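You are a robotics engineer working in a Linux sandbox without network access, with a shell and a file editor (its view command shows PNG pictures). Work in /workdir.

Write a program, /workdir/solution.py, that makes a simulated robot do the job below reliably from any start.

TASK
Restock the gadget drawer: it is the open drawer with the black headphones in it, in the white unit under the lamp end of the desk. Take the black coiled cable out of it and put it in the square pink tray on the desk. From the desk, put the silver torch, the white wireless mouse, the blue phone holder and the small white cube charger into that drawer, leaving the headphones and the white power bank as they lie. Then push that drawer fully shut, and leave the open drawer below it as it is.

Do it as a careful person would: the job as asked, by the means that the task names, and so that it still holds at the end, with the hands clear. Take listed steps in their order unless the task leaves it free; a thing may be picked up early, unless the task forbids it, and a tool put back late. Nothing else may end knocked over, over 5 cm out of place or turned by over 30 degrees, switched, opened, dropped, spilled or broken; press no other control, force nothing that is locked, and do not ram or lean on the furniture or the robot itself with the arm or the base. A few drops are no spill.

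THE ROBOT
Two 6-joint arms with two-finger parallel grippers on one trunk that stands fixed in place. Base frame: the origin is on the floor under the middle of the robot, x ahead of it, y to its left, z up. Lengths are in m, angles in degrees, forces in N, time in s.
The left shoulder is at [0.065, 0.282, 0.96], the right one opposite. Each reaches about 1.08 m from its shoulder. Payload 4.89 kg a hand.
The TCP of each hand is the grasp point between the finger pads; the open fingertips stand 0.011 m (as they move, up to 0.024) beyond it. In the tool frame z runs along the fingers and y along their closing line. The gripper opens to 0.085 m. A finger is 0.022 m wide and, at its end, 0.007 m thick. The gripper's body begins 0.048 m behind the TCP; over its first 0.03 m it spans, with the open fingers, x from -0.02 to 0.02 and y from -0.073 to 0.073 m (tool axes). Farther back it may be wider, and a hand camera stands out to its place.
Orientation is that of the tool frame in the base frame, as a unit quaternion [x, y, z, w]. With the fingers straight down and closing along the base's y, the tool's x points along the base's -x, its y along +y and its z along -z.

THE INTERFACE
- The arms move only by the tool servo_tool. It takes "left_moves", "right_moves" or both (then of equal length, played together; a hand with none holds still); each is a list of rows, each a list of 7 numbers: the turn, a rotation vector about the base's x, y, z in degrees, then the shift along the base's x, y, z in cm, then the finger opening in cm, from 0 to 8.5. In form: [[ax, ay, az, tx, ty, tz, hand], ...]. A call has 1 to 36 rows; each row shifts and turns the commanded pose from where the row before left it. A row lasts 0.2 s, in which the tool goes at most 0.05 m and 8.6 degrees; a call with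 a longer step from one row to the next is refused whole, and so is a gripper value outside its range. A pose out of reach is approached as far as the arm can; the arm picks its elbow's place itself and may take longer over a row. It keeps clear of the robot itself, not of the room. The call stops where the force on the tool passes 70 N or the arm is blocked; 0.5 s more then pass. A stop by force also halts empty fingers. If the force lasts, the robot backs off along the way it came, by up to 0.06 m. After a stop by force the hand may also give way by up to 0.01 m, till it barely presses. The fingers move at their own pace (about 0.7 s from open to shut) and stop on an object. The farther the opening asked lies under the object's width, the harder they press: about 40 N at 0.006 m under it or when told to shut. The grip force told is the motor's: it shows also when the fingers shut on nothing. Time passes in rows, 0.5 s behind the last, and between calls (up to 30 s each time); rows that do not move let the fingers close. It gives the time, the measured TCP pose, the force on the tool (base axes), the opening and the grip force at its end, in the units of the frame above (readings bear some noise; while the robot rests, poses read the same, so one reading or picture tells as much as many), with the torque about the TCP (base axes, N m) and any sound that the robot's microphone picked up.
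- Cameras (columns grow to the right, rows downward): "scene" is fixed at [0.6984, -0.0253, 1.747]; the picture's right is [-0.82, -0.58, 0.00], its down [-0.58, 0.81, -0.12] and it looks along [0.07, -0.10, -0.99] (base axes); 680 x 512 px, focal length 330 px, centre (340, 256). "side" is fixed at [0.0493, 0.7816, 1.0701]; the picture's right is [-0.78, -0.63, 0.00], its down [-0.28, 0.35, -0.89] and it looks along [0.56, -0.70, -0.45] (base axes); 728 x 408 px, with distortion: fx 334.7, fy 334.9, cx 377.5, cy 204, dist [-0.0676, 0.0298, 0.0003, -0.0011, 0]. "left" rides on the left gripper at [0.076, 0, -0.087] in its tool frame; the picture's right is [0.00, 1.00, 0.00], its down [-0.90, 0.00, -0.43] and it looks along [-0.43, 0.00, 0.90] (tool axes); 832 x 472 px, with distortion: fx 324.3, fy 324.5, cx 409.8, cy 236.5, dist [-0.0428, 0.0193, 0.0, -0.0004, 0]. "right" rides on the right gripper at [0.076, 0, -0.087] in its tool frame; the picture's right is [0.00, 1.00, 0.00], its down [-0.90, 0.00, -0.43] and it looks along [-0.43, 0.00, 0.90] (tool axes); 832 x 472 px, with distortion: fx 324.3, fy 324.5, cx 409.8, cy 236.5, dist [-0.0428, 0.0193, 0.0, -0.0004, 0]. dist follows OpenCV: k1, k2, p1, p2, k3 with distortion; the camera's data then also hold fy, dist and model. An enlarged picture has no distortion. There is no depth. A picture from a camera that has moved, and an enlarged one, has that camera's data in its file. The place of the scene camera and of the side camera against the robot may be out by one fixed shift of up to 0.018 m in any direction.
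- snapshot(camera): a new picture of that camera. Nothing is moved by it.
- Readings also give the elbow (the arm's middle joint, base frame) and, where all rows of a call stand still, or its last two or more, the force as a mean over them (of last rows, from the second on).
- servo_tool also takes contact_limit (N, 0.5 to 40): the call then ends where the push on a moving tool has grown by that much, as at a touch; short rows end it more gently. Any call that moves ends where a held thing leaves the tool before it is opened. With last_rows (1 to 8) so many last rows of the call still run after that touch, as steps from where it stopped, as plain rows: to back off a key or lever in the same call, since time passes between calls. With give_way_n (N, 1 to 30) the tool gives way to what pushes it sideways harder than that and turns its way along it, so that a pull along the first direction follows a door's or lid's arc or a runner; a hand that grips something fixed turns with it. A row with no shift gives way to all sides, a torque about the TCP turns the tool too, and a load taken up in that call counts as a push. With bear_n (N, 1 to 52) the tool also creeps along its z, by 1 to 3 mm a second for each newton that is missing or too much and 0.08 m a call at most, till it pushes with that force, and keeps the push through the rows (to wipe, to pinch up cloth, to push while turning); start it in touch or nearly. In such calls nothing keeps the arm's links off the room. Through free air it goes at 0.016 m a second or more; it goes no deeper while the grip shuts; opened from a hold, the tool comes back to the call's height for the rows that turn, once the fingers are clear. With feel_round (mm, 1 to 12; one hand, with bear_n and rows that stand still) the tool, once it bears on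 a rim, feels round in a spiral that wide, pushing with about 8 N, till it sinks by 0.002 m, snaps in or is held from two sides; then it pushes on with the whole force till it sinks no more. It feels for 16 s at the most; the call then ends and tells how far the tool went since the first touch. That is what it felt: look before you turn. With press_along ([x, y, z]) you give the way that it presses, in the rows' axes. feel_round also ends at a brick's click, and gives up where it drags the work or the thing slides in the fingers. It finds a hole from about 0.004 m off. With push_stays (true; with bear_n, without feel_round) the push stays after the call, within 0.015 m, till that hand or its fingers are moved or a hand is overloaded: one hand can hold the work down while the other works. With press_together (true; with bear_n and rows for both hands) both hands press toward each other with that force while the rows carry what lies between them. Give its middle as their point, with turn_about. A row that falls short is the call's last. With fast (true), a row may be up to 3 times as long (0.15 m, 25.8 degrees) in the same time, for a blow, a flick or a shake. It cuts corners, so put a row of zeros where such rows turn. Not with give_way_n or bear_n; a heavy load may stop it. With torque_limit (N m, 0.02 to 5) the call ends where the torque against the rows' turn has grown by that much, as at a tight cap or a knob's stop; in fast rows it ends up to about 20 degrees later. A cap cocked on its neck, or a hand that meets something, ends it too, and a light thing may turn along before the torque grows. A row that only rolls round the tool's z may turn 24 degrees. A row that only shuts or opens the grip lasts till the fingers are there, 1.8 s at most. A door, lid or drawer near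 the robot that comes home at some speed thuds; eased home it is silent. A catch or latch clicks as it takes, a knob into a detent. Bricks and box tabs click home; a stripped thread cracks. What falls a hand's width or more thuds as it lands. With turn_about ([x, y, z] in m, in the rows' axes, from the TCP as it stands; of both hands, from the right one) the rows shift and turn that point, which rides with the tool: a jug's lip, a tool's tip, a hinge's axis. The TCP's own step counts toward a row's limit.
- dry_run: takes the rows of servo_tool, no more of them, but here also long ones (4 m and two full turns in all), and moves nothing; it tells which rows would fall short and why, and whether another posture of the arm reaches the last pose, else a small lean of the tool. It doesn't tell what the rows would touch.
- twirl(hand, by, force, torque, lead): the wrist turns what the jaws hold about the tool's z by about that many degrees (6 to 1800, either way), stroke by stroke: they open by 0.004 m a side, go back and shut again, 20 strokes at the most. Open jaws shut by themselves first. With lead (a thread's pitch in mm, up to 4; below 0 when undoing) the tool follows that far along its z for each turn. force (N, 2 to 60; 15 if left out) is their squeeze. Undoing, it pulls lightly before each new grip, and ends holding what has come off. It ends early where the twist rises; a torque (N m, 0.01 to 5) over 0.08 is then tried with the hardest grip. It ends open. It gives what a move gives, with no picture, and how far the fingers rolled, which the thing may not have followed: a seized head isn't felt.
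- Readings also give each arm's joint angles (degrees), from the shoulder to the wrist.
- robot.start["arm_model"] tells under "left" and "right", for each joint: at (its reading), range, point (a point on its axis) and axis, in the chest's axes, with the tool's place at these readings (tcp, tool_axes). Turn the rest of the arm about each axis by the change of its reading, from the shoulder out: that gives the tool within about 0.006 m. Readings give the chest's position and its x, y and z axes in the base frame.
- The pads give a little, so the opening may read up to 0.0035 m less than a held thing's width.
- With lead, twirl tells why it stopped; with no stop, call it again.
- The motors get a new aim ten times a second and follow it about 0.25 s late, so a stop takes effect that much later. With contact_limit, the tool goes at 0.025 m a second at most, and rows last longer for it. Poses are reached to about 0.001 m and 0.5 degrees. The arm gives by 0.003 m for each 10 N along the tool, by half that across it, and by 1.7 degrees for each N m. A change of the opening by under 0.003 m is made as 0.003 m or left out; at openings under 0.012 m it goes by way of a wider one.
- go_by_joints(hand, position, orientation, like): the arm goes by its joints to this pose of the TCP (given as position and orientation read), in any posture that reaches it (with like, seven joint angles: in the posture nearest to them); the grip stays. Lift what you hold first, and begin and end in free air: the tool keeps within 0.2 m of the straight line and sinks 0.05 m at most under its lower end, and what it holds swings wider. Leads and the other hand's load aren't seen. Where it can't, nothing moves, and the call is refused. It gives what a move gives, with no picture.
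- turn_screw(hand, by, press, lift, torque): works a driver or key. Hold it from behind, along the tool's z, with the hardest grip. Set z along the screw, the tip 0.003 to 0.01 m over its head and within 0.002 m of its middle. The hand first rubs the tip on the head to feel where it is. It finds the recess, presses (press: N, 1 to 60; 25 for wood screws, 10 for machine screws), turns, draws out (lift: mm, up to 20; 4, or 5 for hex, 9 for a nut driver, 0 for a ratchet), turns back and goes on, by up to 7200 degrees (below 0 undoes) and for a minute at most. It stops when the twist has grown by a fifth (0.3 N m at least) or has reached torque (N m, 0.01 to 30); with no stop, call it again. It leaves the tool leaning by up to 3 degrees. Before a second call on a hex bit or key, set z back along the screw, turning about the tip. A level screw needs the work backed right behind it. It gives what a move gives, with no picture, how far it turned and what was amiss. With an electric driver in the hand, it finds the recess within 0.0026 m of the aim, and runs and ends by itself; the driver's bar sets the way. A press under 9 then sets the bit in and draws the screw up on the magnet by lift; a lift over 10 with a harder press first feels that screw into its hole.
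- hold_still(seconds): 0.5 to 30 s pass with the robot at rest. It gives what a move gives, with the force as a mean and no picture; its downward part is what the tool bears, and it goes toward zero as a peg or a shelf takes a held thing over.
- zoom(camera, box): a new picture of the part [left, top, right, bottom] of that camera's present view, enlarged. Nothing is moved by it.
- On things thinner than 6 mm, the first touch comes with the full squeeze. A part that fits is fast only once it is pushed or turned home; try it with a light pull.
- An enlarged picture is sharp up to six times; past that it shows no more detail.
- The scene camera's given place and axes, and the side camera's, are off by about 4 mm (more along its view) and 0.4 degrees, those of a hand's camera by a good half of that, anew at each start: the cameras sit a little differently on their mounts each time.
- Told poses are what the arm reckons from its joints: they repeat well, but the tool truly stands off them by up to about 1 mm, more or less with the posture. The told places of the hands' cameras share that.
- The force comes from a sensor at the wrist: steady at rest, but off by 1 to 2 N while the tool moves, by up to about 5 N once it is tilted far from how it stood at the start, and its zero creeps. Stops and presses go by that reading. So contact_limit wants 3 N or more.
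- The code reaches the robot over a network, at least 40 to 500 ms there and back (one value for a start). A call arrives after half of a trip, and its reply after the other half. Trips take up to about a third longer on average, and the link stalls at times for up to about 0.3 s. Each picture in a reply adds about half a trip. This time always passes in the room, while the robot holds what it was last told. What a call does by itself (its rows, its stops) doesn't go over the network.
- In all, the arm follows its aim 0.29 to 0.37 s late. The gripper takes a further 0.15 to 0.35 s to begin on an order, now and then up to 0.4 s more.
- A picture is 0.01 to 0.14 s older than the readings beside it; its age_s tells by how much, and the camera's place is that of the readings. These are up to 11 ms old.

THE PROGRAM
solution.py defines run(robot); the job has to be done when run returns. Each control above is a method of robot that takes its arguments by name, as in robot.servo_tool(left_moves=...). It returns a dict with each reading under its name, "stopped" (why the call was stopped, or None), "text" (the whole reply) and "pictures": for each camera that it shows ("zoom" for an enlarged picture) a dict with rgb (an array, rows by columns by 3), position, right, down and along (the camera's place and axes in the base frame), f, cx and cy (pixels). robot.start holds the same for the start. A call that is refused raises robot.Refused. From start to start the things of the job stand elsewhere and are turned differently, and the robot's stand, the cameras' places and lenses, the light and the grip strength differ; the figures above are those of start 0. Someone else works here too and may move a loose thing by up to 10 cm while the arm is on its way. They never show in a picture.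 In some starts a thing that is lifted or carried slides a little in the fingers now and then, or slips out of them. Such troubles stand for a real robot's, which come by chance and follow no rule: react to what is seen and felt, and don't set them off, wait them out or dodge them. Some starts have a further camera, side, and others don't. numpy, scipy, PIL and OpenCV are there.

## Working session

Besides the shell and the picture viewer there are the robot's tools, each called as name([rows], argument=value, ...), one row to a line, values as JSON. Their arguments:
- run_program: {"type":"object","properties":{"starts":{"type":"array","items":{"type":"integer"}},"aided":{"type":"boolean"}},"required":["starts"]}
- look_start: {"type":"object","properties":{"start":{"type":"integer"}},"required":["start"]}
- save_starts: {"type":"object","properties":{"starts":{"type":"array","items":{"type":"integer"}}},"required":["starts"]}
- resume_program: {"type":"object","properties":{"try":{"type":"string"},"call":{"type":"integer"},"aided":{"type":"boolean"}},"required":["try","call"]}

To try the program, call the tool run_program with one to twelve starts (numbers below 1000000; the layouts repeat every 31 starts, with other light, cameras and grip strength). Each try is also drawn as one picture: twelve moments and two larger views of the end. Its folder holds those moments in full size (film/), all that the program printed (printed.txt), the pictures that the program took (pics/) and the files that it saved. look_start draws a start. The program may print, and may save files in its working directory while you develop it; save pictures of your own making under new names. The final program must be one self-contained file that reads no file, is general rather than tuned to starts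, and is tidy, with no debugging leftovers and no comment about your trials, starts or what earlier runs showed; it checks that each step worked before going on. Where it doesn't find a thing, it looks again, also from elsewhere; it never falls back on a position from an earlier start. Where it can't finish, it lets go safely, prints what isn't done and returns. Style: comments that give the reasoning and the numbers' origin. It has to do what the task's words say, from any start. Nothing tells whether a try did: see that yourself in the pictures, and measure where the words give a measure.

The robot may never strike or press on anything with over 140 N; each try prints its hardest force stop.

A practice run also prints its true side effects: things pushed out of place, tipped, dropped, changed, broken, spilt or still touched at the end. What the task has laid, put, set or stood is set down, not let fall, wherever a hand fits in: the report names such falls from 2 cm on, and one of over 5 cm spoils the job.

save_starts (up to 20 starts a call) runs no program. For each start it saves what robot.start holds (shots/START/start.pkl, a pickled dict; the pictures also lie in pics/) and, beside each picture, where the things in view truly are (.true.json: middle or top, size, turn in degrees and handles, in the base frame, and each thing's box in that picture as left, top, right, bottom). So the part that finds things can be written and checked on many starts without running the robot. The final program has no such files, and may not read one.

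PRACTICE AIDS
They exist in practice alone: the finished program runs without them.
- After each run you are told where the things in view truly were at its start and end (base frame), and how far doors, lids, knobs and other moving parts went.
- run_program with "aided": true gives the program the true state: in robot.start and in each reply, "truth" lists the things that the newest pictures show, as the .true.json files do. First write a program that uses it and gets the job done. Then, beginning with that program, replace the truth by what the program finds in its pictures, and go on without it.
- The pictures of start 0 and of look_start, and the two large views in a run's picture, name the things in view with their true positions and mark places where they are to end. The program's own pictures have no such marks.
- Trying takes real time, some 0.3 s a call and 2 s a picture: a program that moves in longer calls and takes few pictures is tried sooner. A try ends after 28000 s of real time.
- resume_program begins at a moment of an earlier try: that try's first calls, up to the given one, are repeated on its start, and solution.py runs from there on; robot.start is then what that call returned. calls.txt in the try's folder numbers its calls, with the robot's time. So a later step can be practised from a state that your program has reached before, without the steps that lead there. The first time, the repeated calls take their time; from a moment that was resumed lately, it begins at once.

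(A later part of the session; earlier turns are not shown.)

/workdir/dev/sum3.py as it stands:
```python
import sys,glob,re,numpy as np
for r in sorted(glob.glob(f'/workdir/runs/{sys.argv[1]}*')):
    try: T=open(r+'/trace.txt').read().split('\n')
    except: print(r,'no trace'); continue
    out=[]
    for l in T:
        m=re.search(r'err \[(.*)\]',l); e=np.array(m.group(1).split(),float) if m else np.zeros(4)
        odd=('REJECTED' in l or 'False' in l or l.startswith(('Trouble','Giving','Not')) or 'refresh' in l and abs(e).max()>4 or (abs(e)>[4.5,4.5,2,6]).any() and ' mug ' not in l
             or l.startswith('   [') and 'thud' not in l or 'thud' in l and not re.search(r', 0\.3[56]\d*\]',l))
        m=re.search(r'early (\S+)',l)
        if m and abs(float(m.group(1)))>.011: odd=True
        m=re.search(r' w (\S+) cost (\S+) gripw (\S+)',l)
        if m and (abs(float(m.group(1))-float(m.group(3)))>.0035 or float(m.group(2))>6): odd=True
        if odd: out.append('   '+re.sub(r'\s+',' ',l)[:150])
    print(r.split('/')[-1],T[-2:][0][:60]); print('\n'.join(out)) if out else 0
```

run_program(starts=[72,73,74,76,77,78,79,80,81,82,83,85], aided=true)

```text
start 72: the program ran to its end; ended at 364 s after 162 calls; force stops 0; side effects: none; picture: runs/022_start72/film.png
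truly, at the start (base frame, m): coiled cable middle [0.497, 0.336, 0.294], turned -113.0 degrees; pink tray top [0.875, -0.02, 0.737], turned -90.0 degrees; torch middle [0.875, -0.376, 0.756], turned 152.0 degrees; inside of the left unit middle drawer top [0.625, 0.3, 0.287], turned -90.0 degrees; white wireless mouse middle [0.782, -0.257, 0.751], turned 171.0 degrees; blue phone holder middle [0.889, 0.157, 0.745], turned -12.0 degrees; small white charger middle [0.764, -0.017, 0.747], turned -127.0 degrees; left unit middle drawer middle [0.608, 0.3, 0.331], slid to 0.41 (shut 0.0, open 0.42); wireless mouse scroll wheel middle [0.755, -0.253, 0.756], turned to 0.0 degrees (shut 0.0, open 360.0); pink tray middle [0.875, -0.02, 0.749], turned -90.0 degrees; sticky notes middle [0.84, 0.38, 0.739], turned -82.0 degrees
truly, at the end (base frame, m): coiled cable middle [0.879, -0.021, 0.745], turned 151.0 degrees; pink tray top [0.875, -0.02, 0.737], turned -90.0 degrees; torch middle [0.891, 0.367, 0.309], turned 179.0 degrees; white wireless mouse middle [1.0, 0.301, 0.304], turned 179.0 degrees; blue phone holder middle [0.883, 0.306, 0.298], turned 0.0 degrees; small white charger middle [0.988, 0.228, 0.3], turned 0.0 degrees; left unit middle drawer middle [1.018, 0.3, 0.331], slid to 0.0 (shut 0.0, open 0.42)
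truly, parts that move: left unit middle drawer slides from 0 (shut) to 420 (open) mm: 410 at the start, -0 to 410 on the way, 0 at the end; wireless mouse scroll wheel turns from 0 (shut) to 360 (open) degrees: 0 at the start, 0 to 0 on the way, 0 at the end; tester key slides from 0 (shut) to 2 (open) mm: -0 at the start, -0 to -0 on the way, -0 at the end; battery charger switch slides from 0 (shut) to 12 (open) mm: 0 at the start, 0 to 0 on the way, 0 at the end; left unit second drawer slides from 0 (shut) to 420 (open) mm: 401.3 at the start, 401.3 to 401.3 on the way, 401.3 at the end; lavalier microphone box lid turns from 0 (shut) to 170 (open) degrees: -0 at the start, -0 to -0 on the way, -0 at the end; waste bin bail turns from 0 (shut) to 120 (open) degrees: -0 at the start, -0 to -0 on the way, -0 at the end; left unit top drawer slides from 0 (shut) to 420 (open) mm: 0 at the start, 0 to 0 on the way, 0 at the end
The drawer is restocked and shut.

start 73: the program ran to its end; ended at 433 s after 182 calls; force stops 0; side effects: none; picture: runs/022_start73/film.png
truly, at the start (base frame, m): coiled cable middle [0.423, 0.296, 0.294], turned -134.0 degrees; pink tray top [0.875, -0.07, 0.737], turned -90.0 degrees; torch middle [0.852, -0.404, 0.756], turned -64.0 degrees; inside of the left unit middle drawer top [0.625, 0.25, 0.287], turned -90.0 degrees; white wireless mouse middle [0.907, -0.248, 0.751], turned 160.0 degrees; blue phone holder middle [0.778, 0.097, 0.745], turned -159.0 degrees; small white charger middle [0.859, 0.112, 0.747], turned 48.0 degrees; left unit middle drawer middle [0.608, 0.25, 0.331], slid to 0.41 (shut 0.0, open 0.42); wireless mouse scroll wheel middle [0.882, -0.239, 0.756], turned to 0.0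 degrees (shut 0.0, open 360.0); pink tray middle [0.875, -0.07, 0.749], turned -90.0 degrees
truly, at the end (base frame, m): coiled cable middle [0.867, -0.068, 0.745], turned -37.0 degrees; pink tray top [0.875, -0.07, 0.737], turned -90.0 degrees; torch middle [0.883, 0.317, 0.309], turned -1.0 degrees; white wireless mouse middle [0.999, 0.251, 0.304], turned 0.0 degrees; blue phone holder middle [0.878, 0.258, 0.298], turned 90.0 degrees; small white charger middle [0.984, 0.178, 0.3], turned 0.0 degrees; left unit middle drawer middle [1.018, 0.25, 0.331], slid to -0.0 (shut 0.0, open 0.42)
truly, parts that move: left unit middle drawer slides from 0 (shut) to 420 (open) mm: 410 at the start, -0 to 410 on the way, -0 at the end; wireless mouse scroll wheel turns from 0 (shut) to 360 (open) degrees: 0 at the start, 0 to 0 on the way, 0 at the end; tester key slides from 0 (shut) to 2 (open) mm: -0 at the start, -0 to -0 on the way, -0 at the end; battery charger switch slides from 0 (shut) to 12 (open) mm: 0 at the start, 0 to 0 on the way, 0 at the end; left unit second drawer slides from 0 (shut) to 420 (open) mm: 401.3 at the start, 401.3 to 401.3 on the way, 401.3 at the end; lavalier microphone box lid turns from 0 (shut) to 170 (open) degrees: -0 at the start, -0 to -0 on the way, -0 at the end; waste bin bail turns from 0 (shut) to 120 (open) degrees: -0 at the start, -0 to -0 on the way, -0 at the end; left unit top drawer slides from 0 (shut) to 420 (open) mm: 0 at the start, 0 to 0 on the way, 0 at the end
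The drawer is restocked and shut.

start 74: the program ran to its end; ended at 389 s after 193 calls; force stops 0; side effects: none; picture: runs/022_start74/film.png
truly, at the start (base frame, m): coiled cable middle [0.374, 0.239, 0.294], turned -139.0 degrees; pink tray top [0.825, -0.12, 0.737], turned -90.0 degrees; torch middle [0.756, -0.565, 0.756], turned -129.0 degrees; inside of the left unit middle drawer top [0.575, 0.2, 0.287], turned -90.0 degrees; white wireless mouse middle [0.778, -0.378, 0.751], turned 21.0 degrees; blue phone holder middle [0.79, 0.049, 0.745], turned 109.0 degrees; small white charger middle [0.929, 0.056, 0.747], turned 163.0 degrees; left unit middle drawer middle [0.558, 0.2, 0.331], slid to 0.41 (shut 0.0, open 0.42); lid middle [0.94, 0.31, 0.944], turned -90.0 degrees; water bottle middle [0.94, 0.31, 0.84], turned -90.0 degrees; sticky notes middle [0.79, 0.28, 0.739], turned -82.0 degrees; wireless mouse scroll wheel middle [0.803, -0.369, 0.756], turned to 0.0 degrees (shut 0.0, open 360.0); marker pen middle [0.82, 0.14, 0.743], turned -20.0 degrees; pink tray middle [0.825, -0.12, 0.749], turned -90.0 degrees
truly, at the end (base frame, m): coiled cable middle [0.819, -0.122, 0.745], turned -30.0 degrees; pink tray top [0.825, -0.12, 0.737], turned -90.0 degrees; torch middle [0.847, 0.263, 0.309], turned -1.0 degrees; white wireless mouse middle [0.942, 0.194, 0.304], turned 179.0 degrees; blue phone holder middle [0.828, 0.201, 0.298], turned 1.0 degrees; small white charger middle [0.952, 0.078, 0.3], turned 91.0 degrees; left unit middle drawer middle [0.968, 0.2, 0.331], slid to -0.0 (shut 0.0, open 0.42)
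truly, parts that move: left unit middle drawer slides from 0 (shut) to 420 (open) mm: 410 at the start, -0 to 410 on the way, -0 at the end; wireless mouse scroll wheel turns from 0 (shut) to 360 (open) degrees: 0 at the start, 0 to 0 on the way, 0 at the end; tester key slides from 0 (shut) to 2 (open) mm: -0 at the start, -0 to -0 on the way, -0 at the end; battery charger switch slides from 0 (shut) to 12 (open) mm: 0 at the start, 0 to 0 on the way, 0 at the end; left unit top drawer slides from 0 (shut) to 420 (open) mm: 0 at the start, 0 to 0 on the way, 0 at the end; left unit second drawer slides from 0 (shut) to 420 (open) mm: 401.3 at the start, 401.3 to 401.3 on the way, 401.3 at the end; lavalier microphone box lid turns from 0 (shut) to 170 (open) degrees: -0 at the start, -0 to -0 on the way, -0 at the end; waste bin bail turns from 0 (shut) to 120 (open) degrees: -0 at the start, -0 to -0 on the way, -0 at the end
The drawer is restocked and shut.

start 76: the program ran to its end; ended at 351 s after 170 calls; force stops 0; side effects: none; picture: runs/022_start76/film.png
truly, at the start (base frame, m): coiled cable middle [0.463, 0.367, 0.294], turned 32.0 degrees; pink tray top [0.825, -0.02, 0.737], turned -90.0 degrees; torch middle [0.837, -0.464, 0.756], turned -33.0 degrees; inside of the left unit middle drawer top [0.575, 0.3, 0.287], turned -90.0 degrees; white wireless mouse middle [0.782, -0.188, 0.751], turned 67.0 degrees; blue phone holder middle [0.819, 0.157, 0.745], turned -41.0 degrees; small white charger middle [0.712, 0.262, 0.747], turned -126.0 degrees; left unit middle drawer middle [0.558, 0.3, 0.331], slid to 0.41 (shut 0.0, open 0.42); wireless mouse scroll wheel middle [0.792, -0.163, 0.756], turned to 0.0 degrees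 (shut 0.0, open 360.0); pink tray middle [0.825, -0.02, 0.749], turned -90.0 degrees; lid middle [0.94, 0.41, 0.944], turned -90.0 degrees; sticky notes middle [0.79, 0.38, 0.739], turned -82.0 degrees; water bottle middle [0.94, 0.41, 0.84], turned -90.0 degrees; marker pen middle [0.82, 0.24, 0.743], turned -20.0 degrees
truly, at the end (base frame, m): coiled cable middle [0.82, -0.015, 0.745], turned 5.0 degrees; pink tray top [0.825, -0.02, 0.737], turned -90.0 degrees; torch middle [0.838, 0.362, 0.307], turned 2.0 degrees; white wireless mouse middle [0.949, 0.298, 0.304], turned 178.0 degrees; blue phone holder middle [0.836, 0.305, 0.298], turned 89.0 degrees; small white charger middle [0.95, 0.227, 0.3], turned 179.0 degrees; left unit middle drawer middle [0.968, 0.3, 0.331], slid to 0.0 (shut 0.0, open 0.42)
truly, parts that move: left unit middle drawer slides from 0 (shut) to 420 (open) mm: 410 at the start, -0 to 410 on the way, 0 at the end; wireless mouse scroll wheel turns from 0 (shut) to 360 (open) degrees: 0 at the start, 0 to 0 on the way, 0 at the end; tester key slides from 0 (shut) to 2 (open) mm: -0 at the start, -0 to -0 on the way, -0 at the end; battery charger switch slides from 0 (shut) to 12 (open) mm: 0 at the start, 0 to 0 on the way, 0 at the end; left unit second drawer slides from 0 (shut) to 420 (open) mm: 401.3 at the start, 401.3 to 401.3 on the way, 401.3 at the end; waste bin bail turns from 0 (shut) to 120 (open) degrees: -0 at the start, -0 to -0 on the way, -0 at the end; left unit top drawer slides from 0 (shut) to 420 (open) mm: 0 at the start, 0 to 0 on the way, 0 at the end; left unit fourth drawer slides from 0 (shut) to 420 (open) mm: 0 at the start, 0 to 0 on the way, 0 at the end
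The drawer is restocked and shut.

start 77: the program ran to its end; ended at 479 s after 260 calls; force stops 0; side effects: none; picture: runs/022_start77/film.png
truly, at the start (base frame, m): coiled cable middle [0.424, 0.295, 0.294], turned -147.0 degrees; pink tray top [0.825, -0.12, 0.737], turned -90.0 degrees; torch middle [0.798, -0.293, 0.756], turned 35.0 degrees; inside of the left unit middle drawer top [0.575, 0.2, 0.287], turned -90.0 degrees; white wireless mouse middle [0.722, -0.454, 0.751], turned 80.0 degrees; blue phone holder middle [0.752, 0.023, 0.745], turned 20.0 degrees; small white charger middle [0.713, -0.067, 0.747], turned 106.0 degrees; left unit middle drawer middle [0.558, 0.2, 0.331], slid to 0.41 (shut 0.0, open 0.42); lid middle [0.94, 0.31, 0.944], turned -90.0 degrees; sticky notes middle [0.79, 0.28, 0.739], turned -82.0 degrees; water bottle middle [0.94, 0.31, 0.84], turned -90.0 degrees; marker pen middle [0.82, 0.14, 0.743], turned -20.0 degrees; wireless mouse scroll wheel middle [0.727, -0.428, 0.756], turned to 0.0 degrees (shut 0.0, open 360.0); pink tray middle [0.825, -0.12, 0.749], turned -90.0 degrees; mug middle [1.0, 0.2, 0.781], turned 50.0 degrees
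truly, at the end (base frame, m): coiled cable middle [0.832, -0.105, 0.745], turned 161.0 degrees; pink tray top [0.825, -0.12, 0.737], turned -90.0 degrees; torch middle [0.851, 0.268, 0.309], turned 0.0 degrees; white wireless mouse middle [0.956, 0.198, 0.304], turned 179.0 degrees; blue phone holder middle [0.836, 0.208, 0.298], turned 1.0 degrees; small white charger middle [0.942, 0.129, 0.3], turned 0.0 degrees; left unit middle drawer middle [0.968, 0.2, 0.331], slid to -0.0 (shut 0.0, open 0.42)
truly, parts that move: left unit middle drawer slides from 0 (shut) to 420 (open) mm: 410 at the start, -0 to 410 on the way, -0 at the end; wireless mouse scroll wheel turns from 0 (shut) to 360 (open) degrees: 0 at the start, 0 to 0.1 on the way, 0.1 at the end; tester key slides from 0 (shut) to 2 (open) mm: -0 at the start, -0 to -0 on the way, -0 at the end; battery charger switch slides from 0 (shut) to 12 (open) mm: 0 at the start, 0 to 0 on the way, 0 at the end; left unit second drawer slides from 0 (shut) to 420 (open) mm: 401.3 at the start, 401.3 to 401.3 on the way, 401.3 at the end; waste bin bail turns from 0 (shut) to 120 (open) degrees: -0 at the start, -0 to -0 on the way, -0 at the end; left unit top drawer slides from 0 (shut) to 420 (open) mm: 0 at the start, 0 to 0 on the way, 0 at the end; left unit fourth drawer slides from 0 (shut) to 420 (open) mm: 0 at the start, 0 to 0 on the way, 0 at the end
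Trouble: the white wireless mouse slipped out of the fingers
The drawer is restocked and shut.

start 78: the program ran to its end; ended at 335 s after 171 calls; force stops 0; side effects: none; picture: runs/022_start78/film.png
truly, at the start (base frame, m): coiled cable middle [0.5, 0.339, 0.294], turned -38.0 degrees; pink tray top [0.875, -0.02, 0.737], turned -90.0 degrees; torch middle [0.941, -0.227, 0.756], turned -49.0 degrees; inside of the left unit middle drawer top [0.625, 0.3, 0.287], turned -90.0 degrees; white wireless mouse middle [0.791, -0.185, 0.751], turned -43.0 degrees; blue phone holder middle [0.761, 0.086, 0.745], turned 86.0 degrees; small white charger middle [0.837, 0.124, 0.747], turned -23.0 degrees; left unit middle drawer middle [0.608, 0.3, 0.331], slid to 0.41 (shut 0.0, open 0.42); lid middle [0.99, 0.41, 0.944], turned -90.0 degrees; sticky notes middle [0.84, 0.38, 0.739], turned -82.0 degrees; marker pen middle [0.87, 0.24, 0.743], turned -20.0 degrees; water bottle middle [0.99, 0.41, 0.84], turned -90.0 degrees; wireless mouse scroll wheel middle [0.811, -0.204, 0.756], turned to 0.0 degrees (shut 0.0, open 360.0); pink tray middle [0.875, -0.02, 0.749], turned -90.0 degrees
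truly, at the end (base frame, m): coiled cable middle [0.876, -0.021, 0.745], turned 148.0 degrees; pink tray top [0.875, -0.02, 0.737], turned -90.0 degrees; torch middle [0.92, 0.367, 0.309], turned -1.0 degrees; white wireless mouse middle [1.008, 0.289, 0.304], turned 0.0 degrees; blue phone holder middle [0.889, 0.307, 0.298], turned 179.0 degrees; small white charger middle [1.003, 0.193, 0.3], turned -90.0 degrees; left unit middle drawer middle [1.018, 0.3, 0.331], slid to -0.0 (shut 0.0, open 0.42)
truly, parts that move: left unit middle drawer slides from 0 (shut) to 420 (open) mm: 410 at the start, -0 to 410 on the way, -0 at the end; wireless mouse scroll wheel turns from 0 (shut) to 360 (open) degrees: 0 at the start, 0 to 0 on the way, 0 at the end; tester key slides from 0 (shut) to 2 (open) mm: -0 at the start, -0 to -0 on the way, -0 at the end; battery charger switch slides from 0 (shut) to 12 (open) mm: 0 at the start, 0 to 0 on the way, 0 at the end; left unit second drawer slides from 0 (shut) to 420 (open) mm: 401.3 at the start, 401.3 to 401.3 on the way, 401.3 at the end; waste bin bail turns from 0 (shut) to 120 (open) degrees: -0 at the start, -0 to -0 on the way, -0 at the end; left unit top drawer slides from 0 (shut) to 420 (open) mm: 0 at the start, 0 to 0 on the way, 0 at the end; left unit fourth drawer slides from 0 (shut) to 420 (open) mm: 0 at the start, 0 to 0 on the way, 0 at the end
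The drawer is restocked and shut.

start 79: the program ran to its end; ended at 360 s after 172 calls; force stops 0; side effects: none; picture: runs/022_start79/film.png
truly, at the start (base frame, m): coiled cable middle [0.419, 0.317, 0.294], turned -153.0 degrees; pink tray top [0.875, -0.07, 0.737], turned -90.0 degrees; torch middle [0.879, -0.472, 0.756], turned -30.0 degrees; inside of the left unit middle drawer top [0.625, 0.25, 0.287], turned -90.0 degrees; white wireless mouse middle [0.778, -0.235, 0.751], turned 75.0 degrees; blue phone holder middle [0.786, 0.085, 0.745], turned -10.0 degrees; small white charger middle [0.948, 0.116, 0.747], turned -97.0 degrees; left unit middle drawer middle [0.608, 0.25, 0.331], slid to 0.41 (shut 0.0, open 0.42); sticky notes middle [0.84, 0.33, 0.739], turned -82.0 degrees; wireless mouse scroll wheel middle [0.785, -0.209, 0.756], turned to 0.0 degrees (shut 0.0, open 360.0); lid middle [0.99, 0.36, 0.944], turned -90.0 degrees; water bottle middle [0.99, 0.36, 0.84], turned -90.0 degrees; marker pen middle [0.87, 0.19, 0.743], turned -20.0 degrees; pink tray middle [0.875, -0.07, 0.749], turned -90.0 degrees
truly, at the end (base frame, m): coiled cable middle [0.865, -0.066, 0.745], turned -37.0 degrees; pink tray top [0.875, -0.07, 0.737], turned -90.0 degrees; torch middle [0.891, 0.317, 0.309], turned 0.0 degrees; white wireless mouse middle [1.017, 0.25, 0.304], turned 177.0 degrees; blue phone holder middle [0.889, 0.256, 0.298], turned -90.0 degrees; small white charger middle [0.997, 0.181, 0.3], turned -179.0 degrees; left unit middle drawer middle [1.018, 0.25, 0.331], slid to -0.0 (shut 0.0, open 0.42)
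truly, parts that move: left unit middle drawer slides from 0 (shut) to 420 (open) mm: 410 at the start, -0 to 410 on the way, -0 at the end; wireless mouse scroll wheel turns from 0 (shut) to 360 (open) degrees: 0 at the start, 0 to 0 on the way, 0 at the end; tester key slides from 0 (shut) to 2 (open) mm: -0 at the start, -0 to -0 on the way, -0 at the end; battery charger switch slides from 0 (shut) to 12 (open) mm: 0 at the start, 0 to 0 on the way, 0 at the end; left unit second drawer slides from 0 (shut) to 420 (open) mm: 401.3 at the start, 401.3 to 401.3 on the way, 401.3 at the end; waste bin bail turns from 0 (shut) to 120 (open) degrees: -0 at the start, -0 to -0 on the way, -0 at the end; left unit top drawer slides from 0 (shut) to 420 (open) mm: 0 at the start, 0 to 0 on the way, 0 at the end; left unit fourth drawer slides from 0 (shut) to 420 (open) mm: 0 at the start, 0 to 0 on the way, 0 at the end
The drawer is restocked and shut.

start 80: the program ran to its end; ended at 378 s after 181 calls; force stops 0; side effects: none; picture: runs/022_start80/film.png
truly, at the start (base frame, m): coiled cable middle [0.47, 0.28, 0.294], turned -40.0 degrees; pink tray top [0.875, -0.12, 0.737], turned -90.0 degrees; torch middle [0.946, -0.382, 0.756], turned 67.0 degrees; inside of the left unit middle drawer top [0.625, 0.2, 0.287], turned -90.0 degrees; white wireless mouse middle [0.789, -0.393, 0.751], turned 147.0 degrees; blue phone holder middle [0.779, 0.004, 0.745], turned 57.0 degrees; small white charger middle [0.93, 0.047, 0.747], turned 136.0 degrees; left unit middle drawer middle [0.608, 0.2, 0.331], slid to 0.41 (shut 0.0, open 0.42); wireless mouse scroll wheel middle [0.767, -0.378, 0.756], turned to 0.0 degrees (shut 0.0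, open 360.0); lid middle [0.99, 0.31, 0.944], turned -90.0 degrees; sticky notes middle [0.84, 0.28, 0.739], turned -82.0 degrees; water bottle middle [0.99, 0.31, 0.84], turned -90.0 degrees; marker pen middle [0.87, 0.14, 0.743], turned -20.0 degrees; pink tray middle [0.875, -0.12, 0.749], turned -90.0 degrees; mug middle [1.05, 0.2, 0.781], turned 50.0 degrees
truly, at the end (base frame, m): coiled cable middle [0.878, -0.117, 0.745], turned 152.0 degrees; pink tray top [0.875, -0.12, 0.737], turned -90.0 degrees; torch middle [0.891, 0.26, 0.309], turned -1.0 degrees; white wireless mouse middle [1.007, 0.194, 0.304], turned 1.0 degrees; blue phone holder middle [0.891, 0.2, 0.298], turned -91.0 degrees; small white charger middle [1.004, 0.123, 0.3], turned -179.0 degrees; left unit middle drawer middle [1.018, 0.2, 0.331], slid to -0.0 (shut 0.0, open 0.42)
truly, parts that move: left unit middle drawer slides from 0 (shut) to 420 (open) mm: 410 at the start, -0 to 410.1 on the way, -0 at the end; wireless mouse scroll wheel turns from 0 (shut) to 360 (open) degrees: 0 at the start, 0 to 0 on the way, 0 at the end; tester key slides from 0 (shut) to 2 (open) mm: -0 at the start, -0 to -0 on the way, -0 at the end; battery charger switch slides from 0 (shut) to 12 (open) mm: 0 at the start, 0 to 0 on the way, 0 at the end; left unit second drawer slides from 0 (shut) to 420 (open) mm: 401.3 at the start, 401.3 to 401.3 on the way, 401.3 at the end; waste bin bail turns from 0 (shut) to 120 (open) degrees: -0 at the start, -0 to -0 on the way, -0 at the end; left unit top drawer slides from 0 (shut) to 420 (open) mm: 0 at the start, 0 to 0 on the way, 0 at the end; left unit fourth drawer slides from 0 (shut) to 420 (open) mm: 0 at the start, 0 to 0 on the way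, 0 at the end
The drawer is restocked and shut.

start 81: the program ran to its end; ended at 334 s after 161 calls; force stops 0; side effects: none; picture: runs/022_start81/film.png
truly, at the start (base frame, m): coiled cable middle [0.441, 0.325, 0.294], turned 25.0 degrees; pink tray top [0.875, -0.02, 0.737], turned -90.0 degrees; torch middle [0.84, -0.445, 0.756], turned 169.0 degrees; inside of the left unit middle drawer top [0.625, 0.3, 0.287], turned -90.0 degrees; white wireless mouse middle [0.815, -0.15, 0.751], turned -90.0 degrees; blue phone holder middle [0.859, 0.111, 0.745], turned 90.0 degrees; small white charger middle [0.934, 0.093, 0.747], turned -157.0 degrees; left unit middle drawer middle [0.608, 0.3, 0.331], slid to 0.41 (shut 0.0, open 0.42); wireless mouse scroll wheel middle [0.815, -0.177, 0.756], turned to 0.0 degrees (shut 0.0, open 360.0); sticky notes middle [0.84, 0.38, 0.739], turned -82.0 degrees; pink tray middle [0.875, -0.02, 0.749], turned -90.0 degrees; marker pen middle [0.87, 0.24, 0.743], turned -20.0 degrees
truly, at the end (base frame, m): coiled cable middle [0.882, -0.017, 0.745], turned 150.0 degrees; pink tray top [0.875, -0.02, 0.737], turned -90.0 degrees; torch middle [0.892, 0.367, 0.309], turned -1.0 degrees; white wireless mouse middle [1.022, 0.299, 0.304], turned 0.0 degrees; blue phone holder middle [0.889, 0.306, 0.298], turned -89.0 degrees; small white charger middle [1.003, 0.229, 0.3], turned 180.0 degrees; left unit middle drawer middle [1.018, 0.3, 0.331], slid to -0.0 (shut 0.0, open 0.42)
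truly, parts that move: left unit middle drawer slides from 0 (shut) to 420 (open) mm: 410 at the start, -0 to 410 on the way, -0 at the end; wireless mouse scroll wheel turns from 0 (shut) to 360 (open) degrees: 0 at the start, 0 to 0 on the way, -0 at the end; tester key slides from 0 (shut) to 2 (open) mm: -0 at the start, -0 to -0 on the way, -0 at the end; battery charger switch slides from 0 (shut) to 12 (open) mm: 0 at the start, 0 to 0 on the way, 0 at the end; left unit second drawer slides from 0 (shut) to 420 (open) mm: 401.3 at the start, 401.3 to 401.3 on the way, 401.3 at the end; waste bin bail turns from 0 (shut) to 120 (open) degrees: -0 at the start, -0 to -0 on the way, -0 at the end; left unit top drawer slides from 0 (shut) to 420 (open) mm: 0 at the start, 0 to 0 on the way, 0 at the end; left unit fourth drawer slides from 0 (shut) to 420 (open) mm: 0 at the start, 0 to 0 on the way, 0 at the end
The drawer is restocked and shut.

start 82: the program ran to its end; ended at 655 s after 347 calls; force stops 0; side effects: none; picture: runs/022_start82/film.png
truly, at the start (base frame, m): coiled cable middle [0.482, 0.295, 0.294], turned 125.0 degrees; pink tray top [0.825, -0.07, 0.737], turned -90.0 degrees; torch middle [0.865, -0.53, 0.756], turned -33.0 degrees; inside of the left unit middle drawer top [0.575, 0.25, 0.287], turned -90.0 degrees; white wireless mouse middle [0.738, -0.221, 0.751], turned -82.0 degrees; blue phone holder middle [0.726, 0.097, 0.745], turned 167.0 degrees; small white charger middle [0.823, 0.095, 0.747], turned -29.0 degrees; left unit middle drawer middle [0.558, 0.25, 0.331], slid to 0.41 (shut 0.0, open 0.42); wireless mouse scroll wheel middle [0.742, -0.248, 0.756], turned to 0.0 degrees (shut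 0.0, open 360.0); sticky notes middle [0.79, 0.33, 0.739], turned -82.0 degrees; lid middle [0.94, 0.36, 0.944], turned -90.0 degrees; pink tray middle [0.825, -0.07, 0.749], turned -90.0 degrees; marker pen middle [0.82, 0.19, 0.743], turned -20.0 degrees; water bottle middle [0.94, 0.36, 0.84], turned -90.0 degrees
truly, at the end (base frame, m): coiled cable middle [0.827, -0.069, 0.745], turned -144.0 degrees; pink tray top [0.824, -0.072, 0.737], turned -90.0 degrees; torch middle [0.824, 0.025, 0.756], turned -1.0 degrees; inside of the left unit middle drawer top [0.575, 0.25, 0.287], turned -90.0 degrees; white wireless mouse middle [0.529, 0.25, 0.304], turned 1.0 degrees; blue phone holder middle [0.415, 0.256, 0.298], turned 90.0 degrees; small white charger middle [0.463, 0.305, 0.3], turned 91.0 degrees; left unit middle drawer middle [0.558, 0.25, 0.331], slid to 0.4096 (shut 0.0, open 0.42)
truly, parts that move: left unit middle drawer slides from 0 (shut) to 420 (open) mm: 410 at the start, 409.6 to 410 on the way, 409.6 at the end; wireless mouse scroll wheel turns from 0 (shut) to 360 (open) degrees: 0 at the start, 0 to 0 on the way, -0 at the end; tester key slides from 0 (shut) to 2 (open) mm: -0 at the start, -0 to -0 on the way, -0 at the end; battery charger switch slides from 0 (shut) to 12 (open) mm: 0 at the start, 0 to 0 on the way, 0 at the end; left unit second drawer slides from 0 (shut) to 420 (open) mm: 401.3 at the start, 401.3 to 401.3 on the way, 401.3 at the end; waste bin bail turns from 0 (shut) to 120 (open) degrees: -0 at the start, -0 to -0 on the way, -0 at the end; left unit top drawer slides from 0 (shut) to 420 (open) mm: 0 at the start, 0 to 0 on the way, 0 at the end; left unit fourth drawer slides from 0 (shut) to 420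 (open) mm: 0 at the start, 0 to 0 on the way, 0 at the end
Trouble: the fingers met something on their way to the silver torch
Trouble: the fingers met something on their way to the silver torch
Trouble: neither arm can take the silver torch where it lies
Trouble: neither arm can take the silver torch where it lies
Trouble: neither arm can take the silver torch where it lies
Trouble: neither arm can take the silver torch where it lies
Trouble: neither arm can take the silver torch where it lies
Trouble: neither arm can take the silver torch where it lies
Trouble: neither arm can take the silver torch where it lies
Trouble: neither arm can take the silver torch where it lies
Not done: the silver torch is not in the drawer; the drawer is not shut

start 83: the program ran to its end; ended at 414 s after 211 calls; force stops 0; side effects: none; picture: runs/022_start83/film.png
truly, at the start (base frame, m): coiled cable middle [0.485, 0.263, 0.294], turned -68.0 degrees; pink tray top [0.875, -0.12, 0.737], turned -90.0 degrees; torch middle [0.902, -0.537, 0.756], turned 22.0 degrees; inside of the left unit middle drawer top [0.625, 0.2, 0.287], turned -90.0 degrees; white wireless mouse middle [0.89, -0.343, 0.751], turned -119.0 degrees; blue phone holder middle [0.765, -0.005, 0.745], turned -45.0 degrees; small white charger middle [0.999, -0.011, 0.747], turned -155.0 degrees; left unit middle drawer middle [0.608, 0.2, 0.331], slid to 0.41 (shut 0.0, open 0.42); lid middle [0.99, 0.31, 0.944], turned -90.0 degrees; sticky notes middle [0.84, 0.28, 0.739], turned -82.0 degrees; water bottle middle [0.99, 0.31, 0.84], turned -90.0 degrees; marker pen middle [0.87, 0.14, 0.743], turned -20.0 degrees
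truly, at the end (base frame, m): coiled cable middle [0.878, -0.123, 0.745], turned 143.0 degrees; pink tray top [0.875, -0.12, 0.737], turned -90.0 degrees; torch middle [0.884, 0.266, 0.309], turned -1.0 degrees; white wireless mouse middle [0.997, 0.201, 0.304], turned 179.0 degrees; blue phone holder middle [0.89, 0.207, 0.298], turned -90.0 degrees; small white charger middle [0.996, 0.127, 0.3], turned 180.0 degrees; left unit middle drawer middle [1.018, 0.2, 0.331], slid to 0.0 (shut 0.0, open 0.42)
truly, parts that move: left unit middle drawer slides from 0 (shut) to 420 (open) mm: 410 at the start, -0 to 410 on the way, 0 at the end; wireless mouse scroll wheel turns from 0 (shut) to 360 (open) degrees: 0 at the start, 0 to 0 on the way, 0 at the end; tester key slides from 0 (shut) to 2 (open) mm: -0 at the start, -0 to -0 on the way, -0 at the end; battery charger switch slides from 0 (shut) to 12 (open) mm: 0 at the start, 0 to 0 on the way, 0 at the end; left unit second drawer slides from 0 (shut) to 420 (open) mm: 401.3 at the start, 401.3 to 401.3 on the way, 401.3 at the end; lavalier microphone box lid turns from 0 (shut) to 170 (open) degrees: -0 at the start, -0 to -0 on the way, -0 at the end; waste bin bail turns from 0 (shut) to 120 (open) degrees: -0 at the start, -0 to -0 on the way, -0 at the end; brown microphone carton lid turns from 0 (shut) to 170 (open) degrees: -0 at the start, -0 to -0 on the way, -0 at the end
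The drawer is restocked and shut.

start 85: the program ran to its end; ended at 355 s after 161 calls; force stops 0; side effects: none; picture: runs/022_start85/film.png
truly, at the start (base frame, m): coiled cable middle [0.417, 0.358, 0.294], turned 62.0 degrees; pink tray top [0.825, -0.02, 0.737], turned -90.0 degrees; torch middle [0.811, -0.404, 0.756], turned -5.0 degrees; inside of the left unit middle drawer top [0.575, 0.3, 0.287], turned -90.0 degrees; white wireless mouse middle [0.765, -0.15, 0.751], turned -90.0 degrees; blue phone holder middle [0.791, 0.148, 0.745], turned 16.0 degrees; small white charger middle [0.908, 0.131, 0.747], turned -158.0 degrees; left unit middle drawer middle [0.558, 0.3, 0.331], slid to 0.41 (shut 0.0, open 0.42); wireless mouse scroll wheel middle [0.765, -0.177, 0.756], turned to 0.0 degrees (shut 0.0, open 360.0); pink tray middle [0.825, -0.02, 0.749], turned -90.0 degrees; sticky notes middle [0.79, 0.38, 0.739], turned -82.0 degrees
truly, at the end (base frame, m): coiled cable middle [0.818, -0.016, 0.745], turned -30.0 degrees; pink tray top [0.825, -0.02, 0.737], turned -90.0 degrees; torch middle [0.838, 0.365, 0.309], turned 180.0 degrees; white wireless mouse middle [0.951, 0.3, 0.304], turned 1.0 degrees; blue phone holder middle [0.836, 0.303, 0.298], turned -91.0 degrees; small white charger middle [0.945, 0.227, 0.3], turned -180.0 degrees; left unit middle drawer middle [0.968, 0.3, 0.331], slid to -0.0 (shut 0.0, open 0.42)
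truly, parts that move: left unit middle drawer slides from 0 (shut) to 420 (open) mm: 410 at the start, -0 to 410 on the way, -0 at the end; wireless mouse scroll wheel turns from 0 (shut) to 360 (open) degrees: 0 at the start, 0 to 0 on the way, -0 at the end; tester key slides from 0 (shut) to 2 (open) mm: -0 at the start, -0 to -0 on the way, -0 at the end; battery charger switch slides from 0 (shut) to 12 (open) mm: 0 at the start, 0 to 0 on the way, 0 at the end; left unit second drawer slides from 0 (shut) to 420 (open) mm: 401.3 at the start, 401.3 to 401.3 on the way, 401.3 at the end; waste bin bail turns from 0 (shut) to 120 (open) degrees: -0 at the start, -0 to -0 on the way, -0 at the end; left unit top drawer slides from 0 (shut) to 420 (open) mm: 0 at the start, 0 to 0 on the way, 0 at the end; left unit fourth drawer slides from 0 (shut) to 420 (open) mm: 0 at the start, 0 to 0 on the way, 0 at the end
The drawer is restocked and shut.
```

```bash
cd /workdir/dev; python3 sum3.py 022 | grep -v "neither" | head -50; cut -c1-170 ../runs/022_start82/trace.txt | sed -n 12,42p; sed -n 25,62p ../runs/022_start82/servo.txt | cut -c1-130
```

```text
022_start72 The drawer is restocked and shut.
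022_start73 The drawer is restocked and shut.
022_start74 The drawer is restocked and shut.
    note survey charger [ 0.928 0.057 0.734 162.959] 0.49 REJECTED err [-1. 0.6 0. -0. ]
    note update charger [ 0.918 0.059 0.734 341.053] 0.67 ok err [-11.5 2.6 0. 178.1]
    note update charger [ 0.916 0.06 0.734 342.134] 0.67 ok err [-13. 4.1 0. 179.1]
022_start76 The drawer is restocked and shut.
   [59] t=106.8 still_there torch False
    note update torch [ 0.864 -0.408 0.734 342.039] 0.61 ok err [ 1.5 0.5 10. -3. ]
    note update torch [ 0.865 -0.408 0.734 341.891] 0.76 ok err [ 2. 0.5 10. -3.1]
    note confirm torch [ 0.736 0.119 0.734 78.68 ] 0.70 ok err [-3. 0.5 10. -4.3]
    note update torch [ 0.734 0.118 0.734 78.041] 0.59 ok err [-4.5 0. 10. -5. ]
    note confirm torch [ 0.42 0.365 0.287 -0.33 ] 0.82 ok err [-1.5 3. 10. -2.3]
022_start77 The drawer is restocked and shut.
   [78] t=135.3 still_there torch False
    release mouse [ 0.838 0.043 0.734 60.239] early 0.0133
    [133] t=232.0 left at [0.7525, 0.075, 0.8146] F [-1.4, 1.3, -2.2] w 0.0474 | stopped in row 7 (left hand): the held thing left the tool; the commande
   Trouble: the white wireless mouse slipped out of the fingers
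    note refresh holder [0.738 0.029 0.734 8.004] 0.46 ok err [10.2 1.4 0. 6. ]
   [174] t=299.2 take mouse left stance [0.807 0.025 0.766] [-88. 14. -14.] open 0.084 w 0.06 cost 9.7 gripw 0.0563
022_start78 The drawer is restocked and shut.
   [39] t=63.0 still_there cable False
022_start79 The drawer is restocked and shut.
   [39] t=67.3 still_there cable False
   [108] t=206.7 take mouse left stance [ 0.781 -0.22 0.763] [-105. 21. 7.] open 0.084 w 0.06 cost 5.2 gripw 0.0547
022_start80 The drawer is restocked and shut.
022_start81 The drawer is restocked and shut.
   [62] t=113.1 take torch right stance [ 0.838 -0.444 0.765] [-11. 21. 7.] open 0.041 w 0.03 cost 8.3 gripw 0.03
022_start82 Not done: the silver torch is not in the drawer; the drawer 
   [78] t=148.9 still_there torch False
   Trouble: the fingers met something on their way to the silver torch
   Trouble: the fingers met something on their way to the silver torch
   Not done: the silver torch is not in the drawer; the drawer is not shut
022_start83 The drawer is restocked and shut.
   [98] t=187.2 still_there mouse False
    note update charger [ 0.989 -0.017 0.734 25.434] 0.58 ok err [ -10.1 -5.7 0. -179.6]
   [166] t=310.2 take charger right stance [ 0.984 -0.016 0.764] [26. 35. -7.] open 0.052 w 0.028 cost 6.5 gripw 0.0281
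    note confirm charger [0.815 0.006 0.734 0.115] 0.69 ok err [-12.6 -0.1 0. 179.1]
022_start85 The drawer is restocked and shut.
      note update cable [  0.482   0.296   0.287 125.721] 0.76 ok err [0.  0.5 0.  0.7]
[39] t=68.9 still_there cable True
[42] t=75.4 take cable left stance [0.507 0.307 0.313] [-24.   0.   0.] open 0.037 w 0.013 cost 0.7 gripw 0.0137
      release cable [  0.827  -0.068   0.738 216.289] early 0.0004
      note confirm cable [  0.827  -0.069   0.738 216.7  ] 0.62 ok err [-0.5 -2.   0.   0.7]
      note update torch [  0.865  -0.531   0.734 327.816] 0.89 ok err [ 0.  -1.   0.   0.8]
[59] t=108.3 still_there torch True
[62] t=116.5 take torch right stance [ 0.865 -0.531  0.759] [-32.   0.  -0.] open 0.054 w 0.03 cost 0.0 gripw 0.0296
      release torch [0.797 0.04  0.734 0.   ] early 0.0
      note confirm torch [ 0.798  0.04   0.734 -0.33 ] 0.92 ok err [ 0.5 -0.5  0.   0.7]
      note update torch [  0.797   0.039   0.734 359.414] 0.90 ok err [ 0.  -1.   0.   0.4]
[78] t=148.9 still_there torch False
      note update torch [ 0.823  0.024  0.734 -0.404] 0.81 ok err [-0.5 -0.5  0.   0.6]
[84] t=155.3 still_there torch True
Trouble: the fingers met something on their way to the silver torch
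      note survey torch [ 0.824  0.024  0.734 -0.404] 0.64 ok err [-0.5 -0.5  0.   0.6]
      note update torch [  0.823   0.025   0.734 360.074] 0.85 ok err [-1.  -0.5  0.   1.1]
[113] t=207.2 still_there torch True
Trouble: the fingers met something on their way to the silver torch
      note survey torch [ 0.823  0.024  0.734 -0.33 ] 0.66 ok err [-0.5 -0.5  0.   0.7]
      note update torch [ 0.823  0.025  0.734 -0.66 ] 0.87 ok err [-1.   0.   0.   0.3]
Trouble: neither arm can take the silver torch where it lies
      note survey torch [  0.824   0.024   0.734 359.744] 0.65 ok err [-0.5 -0.5  0.   0.7]
      note update torch [  0.823   0.024   0.734 359.414] 0.81 ok err [-1.  -0.5  0.   0.4]
      note update torch [ 0.824  0.025  0.734 -0.66 ] 0.85 ok err [-0.5  0.   0.   0.3]
Trouble: neither arm can take the silver torch where it lies
      note survey torch [  0.823   0.024   0.734 359.744] 0.64 ok err [-0.5 -0.5  0.   0.7]
      note update torch [ 0.824  0.025  0.734 -0.99 ] 0.86 ok err [-0.5  0.   0.   0. ]
Trouble: neither arm can take the silver torch where it lies
      note survey torch [ 0.823  0.024  0.734 -0.404] 0.63 ok err [-0.5 -0.5  0.   0.6]
      note update torch [ 0.824  0.025  0.734 -0.99 ] 0.87 ok err [-0.5  0.   0.   0. ]
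51 95.7 left [0.8164, -0.0445, 0.8942] F [0.4, 0.4, -0.6] w 0.0253 0.1 ask 2.6 rows 3 
54 101.8 left [0.4496, 0.5458, 0.9998] F [0.2, 0.8, -0.7] w 0.0253 0.1 ask 2.6 rows 20 
56 105.5 right [0.8648, -0.5298, 0.8792] F [-1.2, -0.7, 0.1] w 0.0851 0.0 ask 8.5 rows 13 
58 108.3 right [0.865, -0.5308, 0.8245] F [-0.5, 0.2, 0.6] w 0.054 0.0 ask 5.4 rows 4 
60 113.2 right [0.8649, -0.531, 0.7589] F [0.1, 0.5, 1.1] w 0.054 0.1 ask 5.4 rows 18 
61 114.8 right [0.8648, -0.531, 0.759] F [-0.3, 0.2, 0.5] w 0.0296 41.4 ask 1.7 rows 1 
62 116.5 right [0.8647, -0.5309, 0.7883] F [-0.5, 0.4, -2.0] w 0.0296 41.3 ask 1.7 rows 4 
64 122.9 right [0.797, 0.0395, 0.8142] F [-0.5, 0.0, -1.4] w 0.0296 41.7 ask 1.7 rows 26 
66 124.7 right [0.7962, 0.04, 0.7993] F [0.0, 0.3, -1.0] w 0.0296 41.6 ask 1.7 rows 2 
67 128.1 right [0.7972, 0.0394, 0.759] F [0.3, -0.2, -1.6] w 0.0296 41.5 ask 1.7 rows 13 stopped in row 13 (right hand): the force
68 129.7 right [0.7973, 0.0394, 0.7593] F [-0.2, 0.1, 0.4] w 0.0416 0.0 ask 4.2 rows 1 
69 131.5 right [0.7976, 0.0395, 0.8085] F [-0.2, 0.5, -0.1] w 0.0416 0.0 ask 4.2 rows 5 
70 132.9 right [0.7972, 0.0385, 0.8897] F [0.2, -0.1, -0.1] w 0.0416 0.0 ask 4.2 rows 3 
73 139.6 right [0.4495, -0.546, 0.9987] F [0.3, 0.4, -0.1] w 0.0416 0.0 ask 4.2 rows 20 
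75 145.2 left [0.7978, 0.0406, 0.88] F [0.2, 0.4, 0.0] w 0.0851 0.0 ask 8.5 rows 18 
77 148.9 left [0.7965, 0.0389, 0.8237] F [-0.5, 0.4, 0.5] w 0.0471 0.1 ask 4.7 rows 4 
79 150.6 left [0.7972, 0.0383, 0.8793] F [-0.6, 0.9, -0.6] w 0.0471 0.2 ask 4.7 rows 2 
81 152.3 left [0.7971, 0.0382, 0.8796] F [0.0, 0.6, 0.1] w 0.0851 0.1 ask 8.5 rows 1 
83 155.3 left [0.8235, 0.0423, 0.8267] F [0.2, 0.7, -0.2] w 0.0543 0.1 ask 5.4 rows 4 
85 159.9 left [0.8234, 0.0297, 0.7754] F [0.8, 0.3, 1.2] w 0.0543 0.6 ask 5.4 rows 18 stopped in row 17 (left hand): the force on 
86 161.7 left [0.8231, 0.03, 0.8439] F [0.0, 0.5, 0.3] w 0.0543 0.0 ask 5.4 rows 5 
88 165.0 left [0.7373, 0.3004, 1.0201] F [-0.7, -0.7, 0.8] w 0.0851 0.1 ask 8.5 rows 11 
91 168.3 left [0.7371, 0.079, 1.02] F [-1.6, 0.4, -0.3] w 0.0851 0.1 ask 8.5 rows 8 
94 171.3 left [0.7364, -0.1298, 1.0198] F [-1.7, 0.8, 0.3] w 0.0851 0.0 ask 8.5 rows 8 
97 177.3 left [0.4501, 0.5462, 1.0002] F [0.2, 0.8, 0.0] w 0.0851 0.1 ask 8.5 rows 21 
99 182.8 right [0.7369, -0.05, 1.0204] F [-0.5, -0.9, -0.4] w 0.0851 0.1 ask 8.5 rows 18 
102 187.2 right [0.7374, -0.2999, 1.0196] F [0.1, -0.5, -0.7] w 0.0851 0.0 ask 8.5 rows 10 
105 190.4 right [0.7364, -0.5203, 1.0199] F [0.1, 0.0, 0.2] w 0.0851 0.1 ask 8.5 rows 8 
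108 199.3 right [0.4499, -0.5453, 0.9998] F [0.0, 0.0, 0.3] w 0.0851 0.1 ask 8.5 rows 11 
110 204.2 left [0.8087, 0.0556, 0.8811] F [0.3, 1.3, 0.1] w 0.0851 0.1 ask 8.5 rows 18 
112 207.2 left [0.8074, 0.0428, 0.8264] F [-0.6, 0.4, 0.2] w 0.0543 0.0 ask 5.4 rows 4 
114 211.7 left [0.8078, 0.0283, 0.7756] F [0.0, 0.2, 2.0] w 0.0543 1.1 ask 5.4 rows 18 stopped in row 17 (left hand): the force on
115 213.5 left [0.8073, 0.0284, 0.8435] F [0.4, 0.4, 0.2] w 0.0543 0.1 ask 5.4 rows 5 
117 216.8 left [0.7365, 0.3002, 1.0202] F [-0.1, 0.1, 0.4] w 0.0851 0.1 ask 8.5 rows 11 
120 220.0 left [0.737, 0.0802, 1.0199] F [-1.1, 0.2, 0.0] w 0.0851 0.1 ask 8.5 rows 8 
123 223.1 left [0.7377, -0.1303, 1.0201] F [-0.9, 0.6, 0.2] w 0.0851 0.1 ask 8.5 rows 8 
126 228.8 left [0.4496, 0.546, 1.0003] F [0.5, 1.2, -0.1] w 0.0851 0.0 ask 8.5 rows 21 
128 234.3 right [0.737, -0.0497, 1.0197] F [0.3, -1.1, -0.3] w 0.0851 0.0 ask 8.5 rows 18 
```

```bash
cd /workdir/dev; ls ../runs/022_start82/pics | head -60 | tr '\n' ' '; python3 ds.py /workdir/v/a.png 2 832 82,84,111,113 022_start82 2>&1 | tail -3; cat ds.py
```

```text
000_left.json 000_left.png 000_right.json 000_right.png 000_scene.json 000_scene.png 000_side.json 000_side.png 002_left.json 002_left.png 004_left.json 004_left.png 011_left.json 011_left.png 014_left.json 014_left.png 018_left.json 018_left.png 024_right.json 024_right.png 028_right.json 028_right.png 032_right.json 032_right.png 039_left.json 039_left.png 042_left.json 042_left.png 046_left.json 046_left.png 049_left.json 049_left.png 058_left.json 058_left.png 065_left.json 065_left.png 072_right.json 072_right.png 075_right.json 075_right.png 083_right.json 083_right.png 090_right.json 090_right.png 096_left.json 096_left.png 099_left.json 099_left.png 103_left.json 103_left.png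 105_left.json 105_left.png 111_left.json 111_left.png 114_left.json 114_left.png 118_left.json 118_left.png 124_right.json 124_right.png """dataset access: looks of a run, with picture files"""
import pickle, glob, os, re, numpy as np, json, cv2
def looks(run):
    run=run if run.startswith('/') else '/workdir/runs/'+run
    L=pickle.load(open(run+'/log.pkl','rb'))
    F=[f for f in sorted(glob.glob(run+'/pics/*.png'),key=lambda f:int(os.path.basename(f).split('_')[0])) if not os.path.basename(f).startswith('000')]
    assert len(F)>=len(L),(run,len(F),len(L))
    for l,f in zip(L,F):
        l['file']=f; l['kind']=l['chain'][1] if l['chain'][0]=='views_from' else l['chain'][0]; l['run']=os.path.basename(run)
    return L
def picture(f):
    c=json.load(open(f.replace('.png','.json')))
    c['rgb']=cv2.imread(f)[...,::-1].copy()
    return c
if __name__=='__main__':
    import sys; from mont import mont
    out,cols,w,kinds=sys.argv[1],int(sys.argv[2]),int(sys.argv[3]),sys.argv[4].split(',')
    L=[l for r in sys.argv[5:] for l in looks(r) if l['kind'] in kinds or f"{l['kind']}:{l['name']}" in kinds or str(l['n']) in kinds]
    mont([l['file'] for l in L],out,cols,w,[f"{l['run'][4:]} {l['n']} {l['kind']} {l['name'] or ''}" for l in L])
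```

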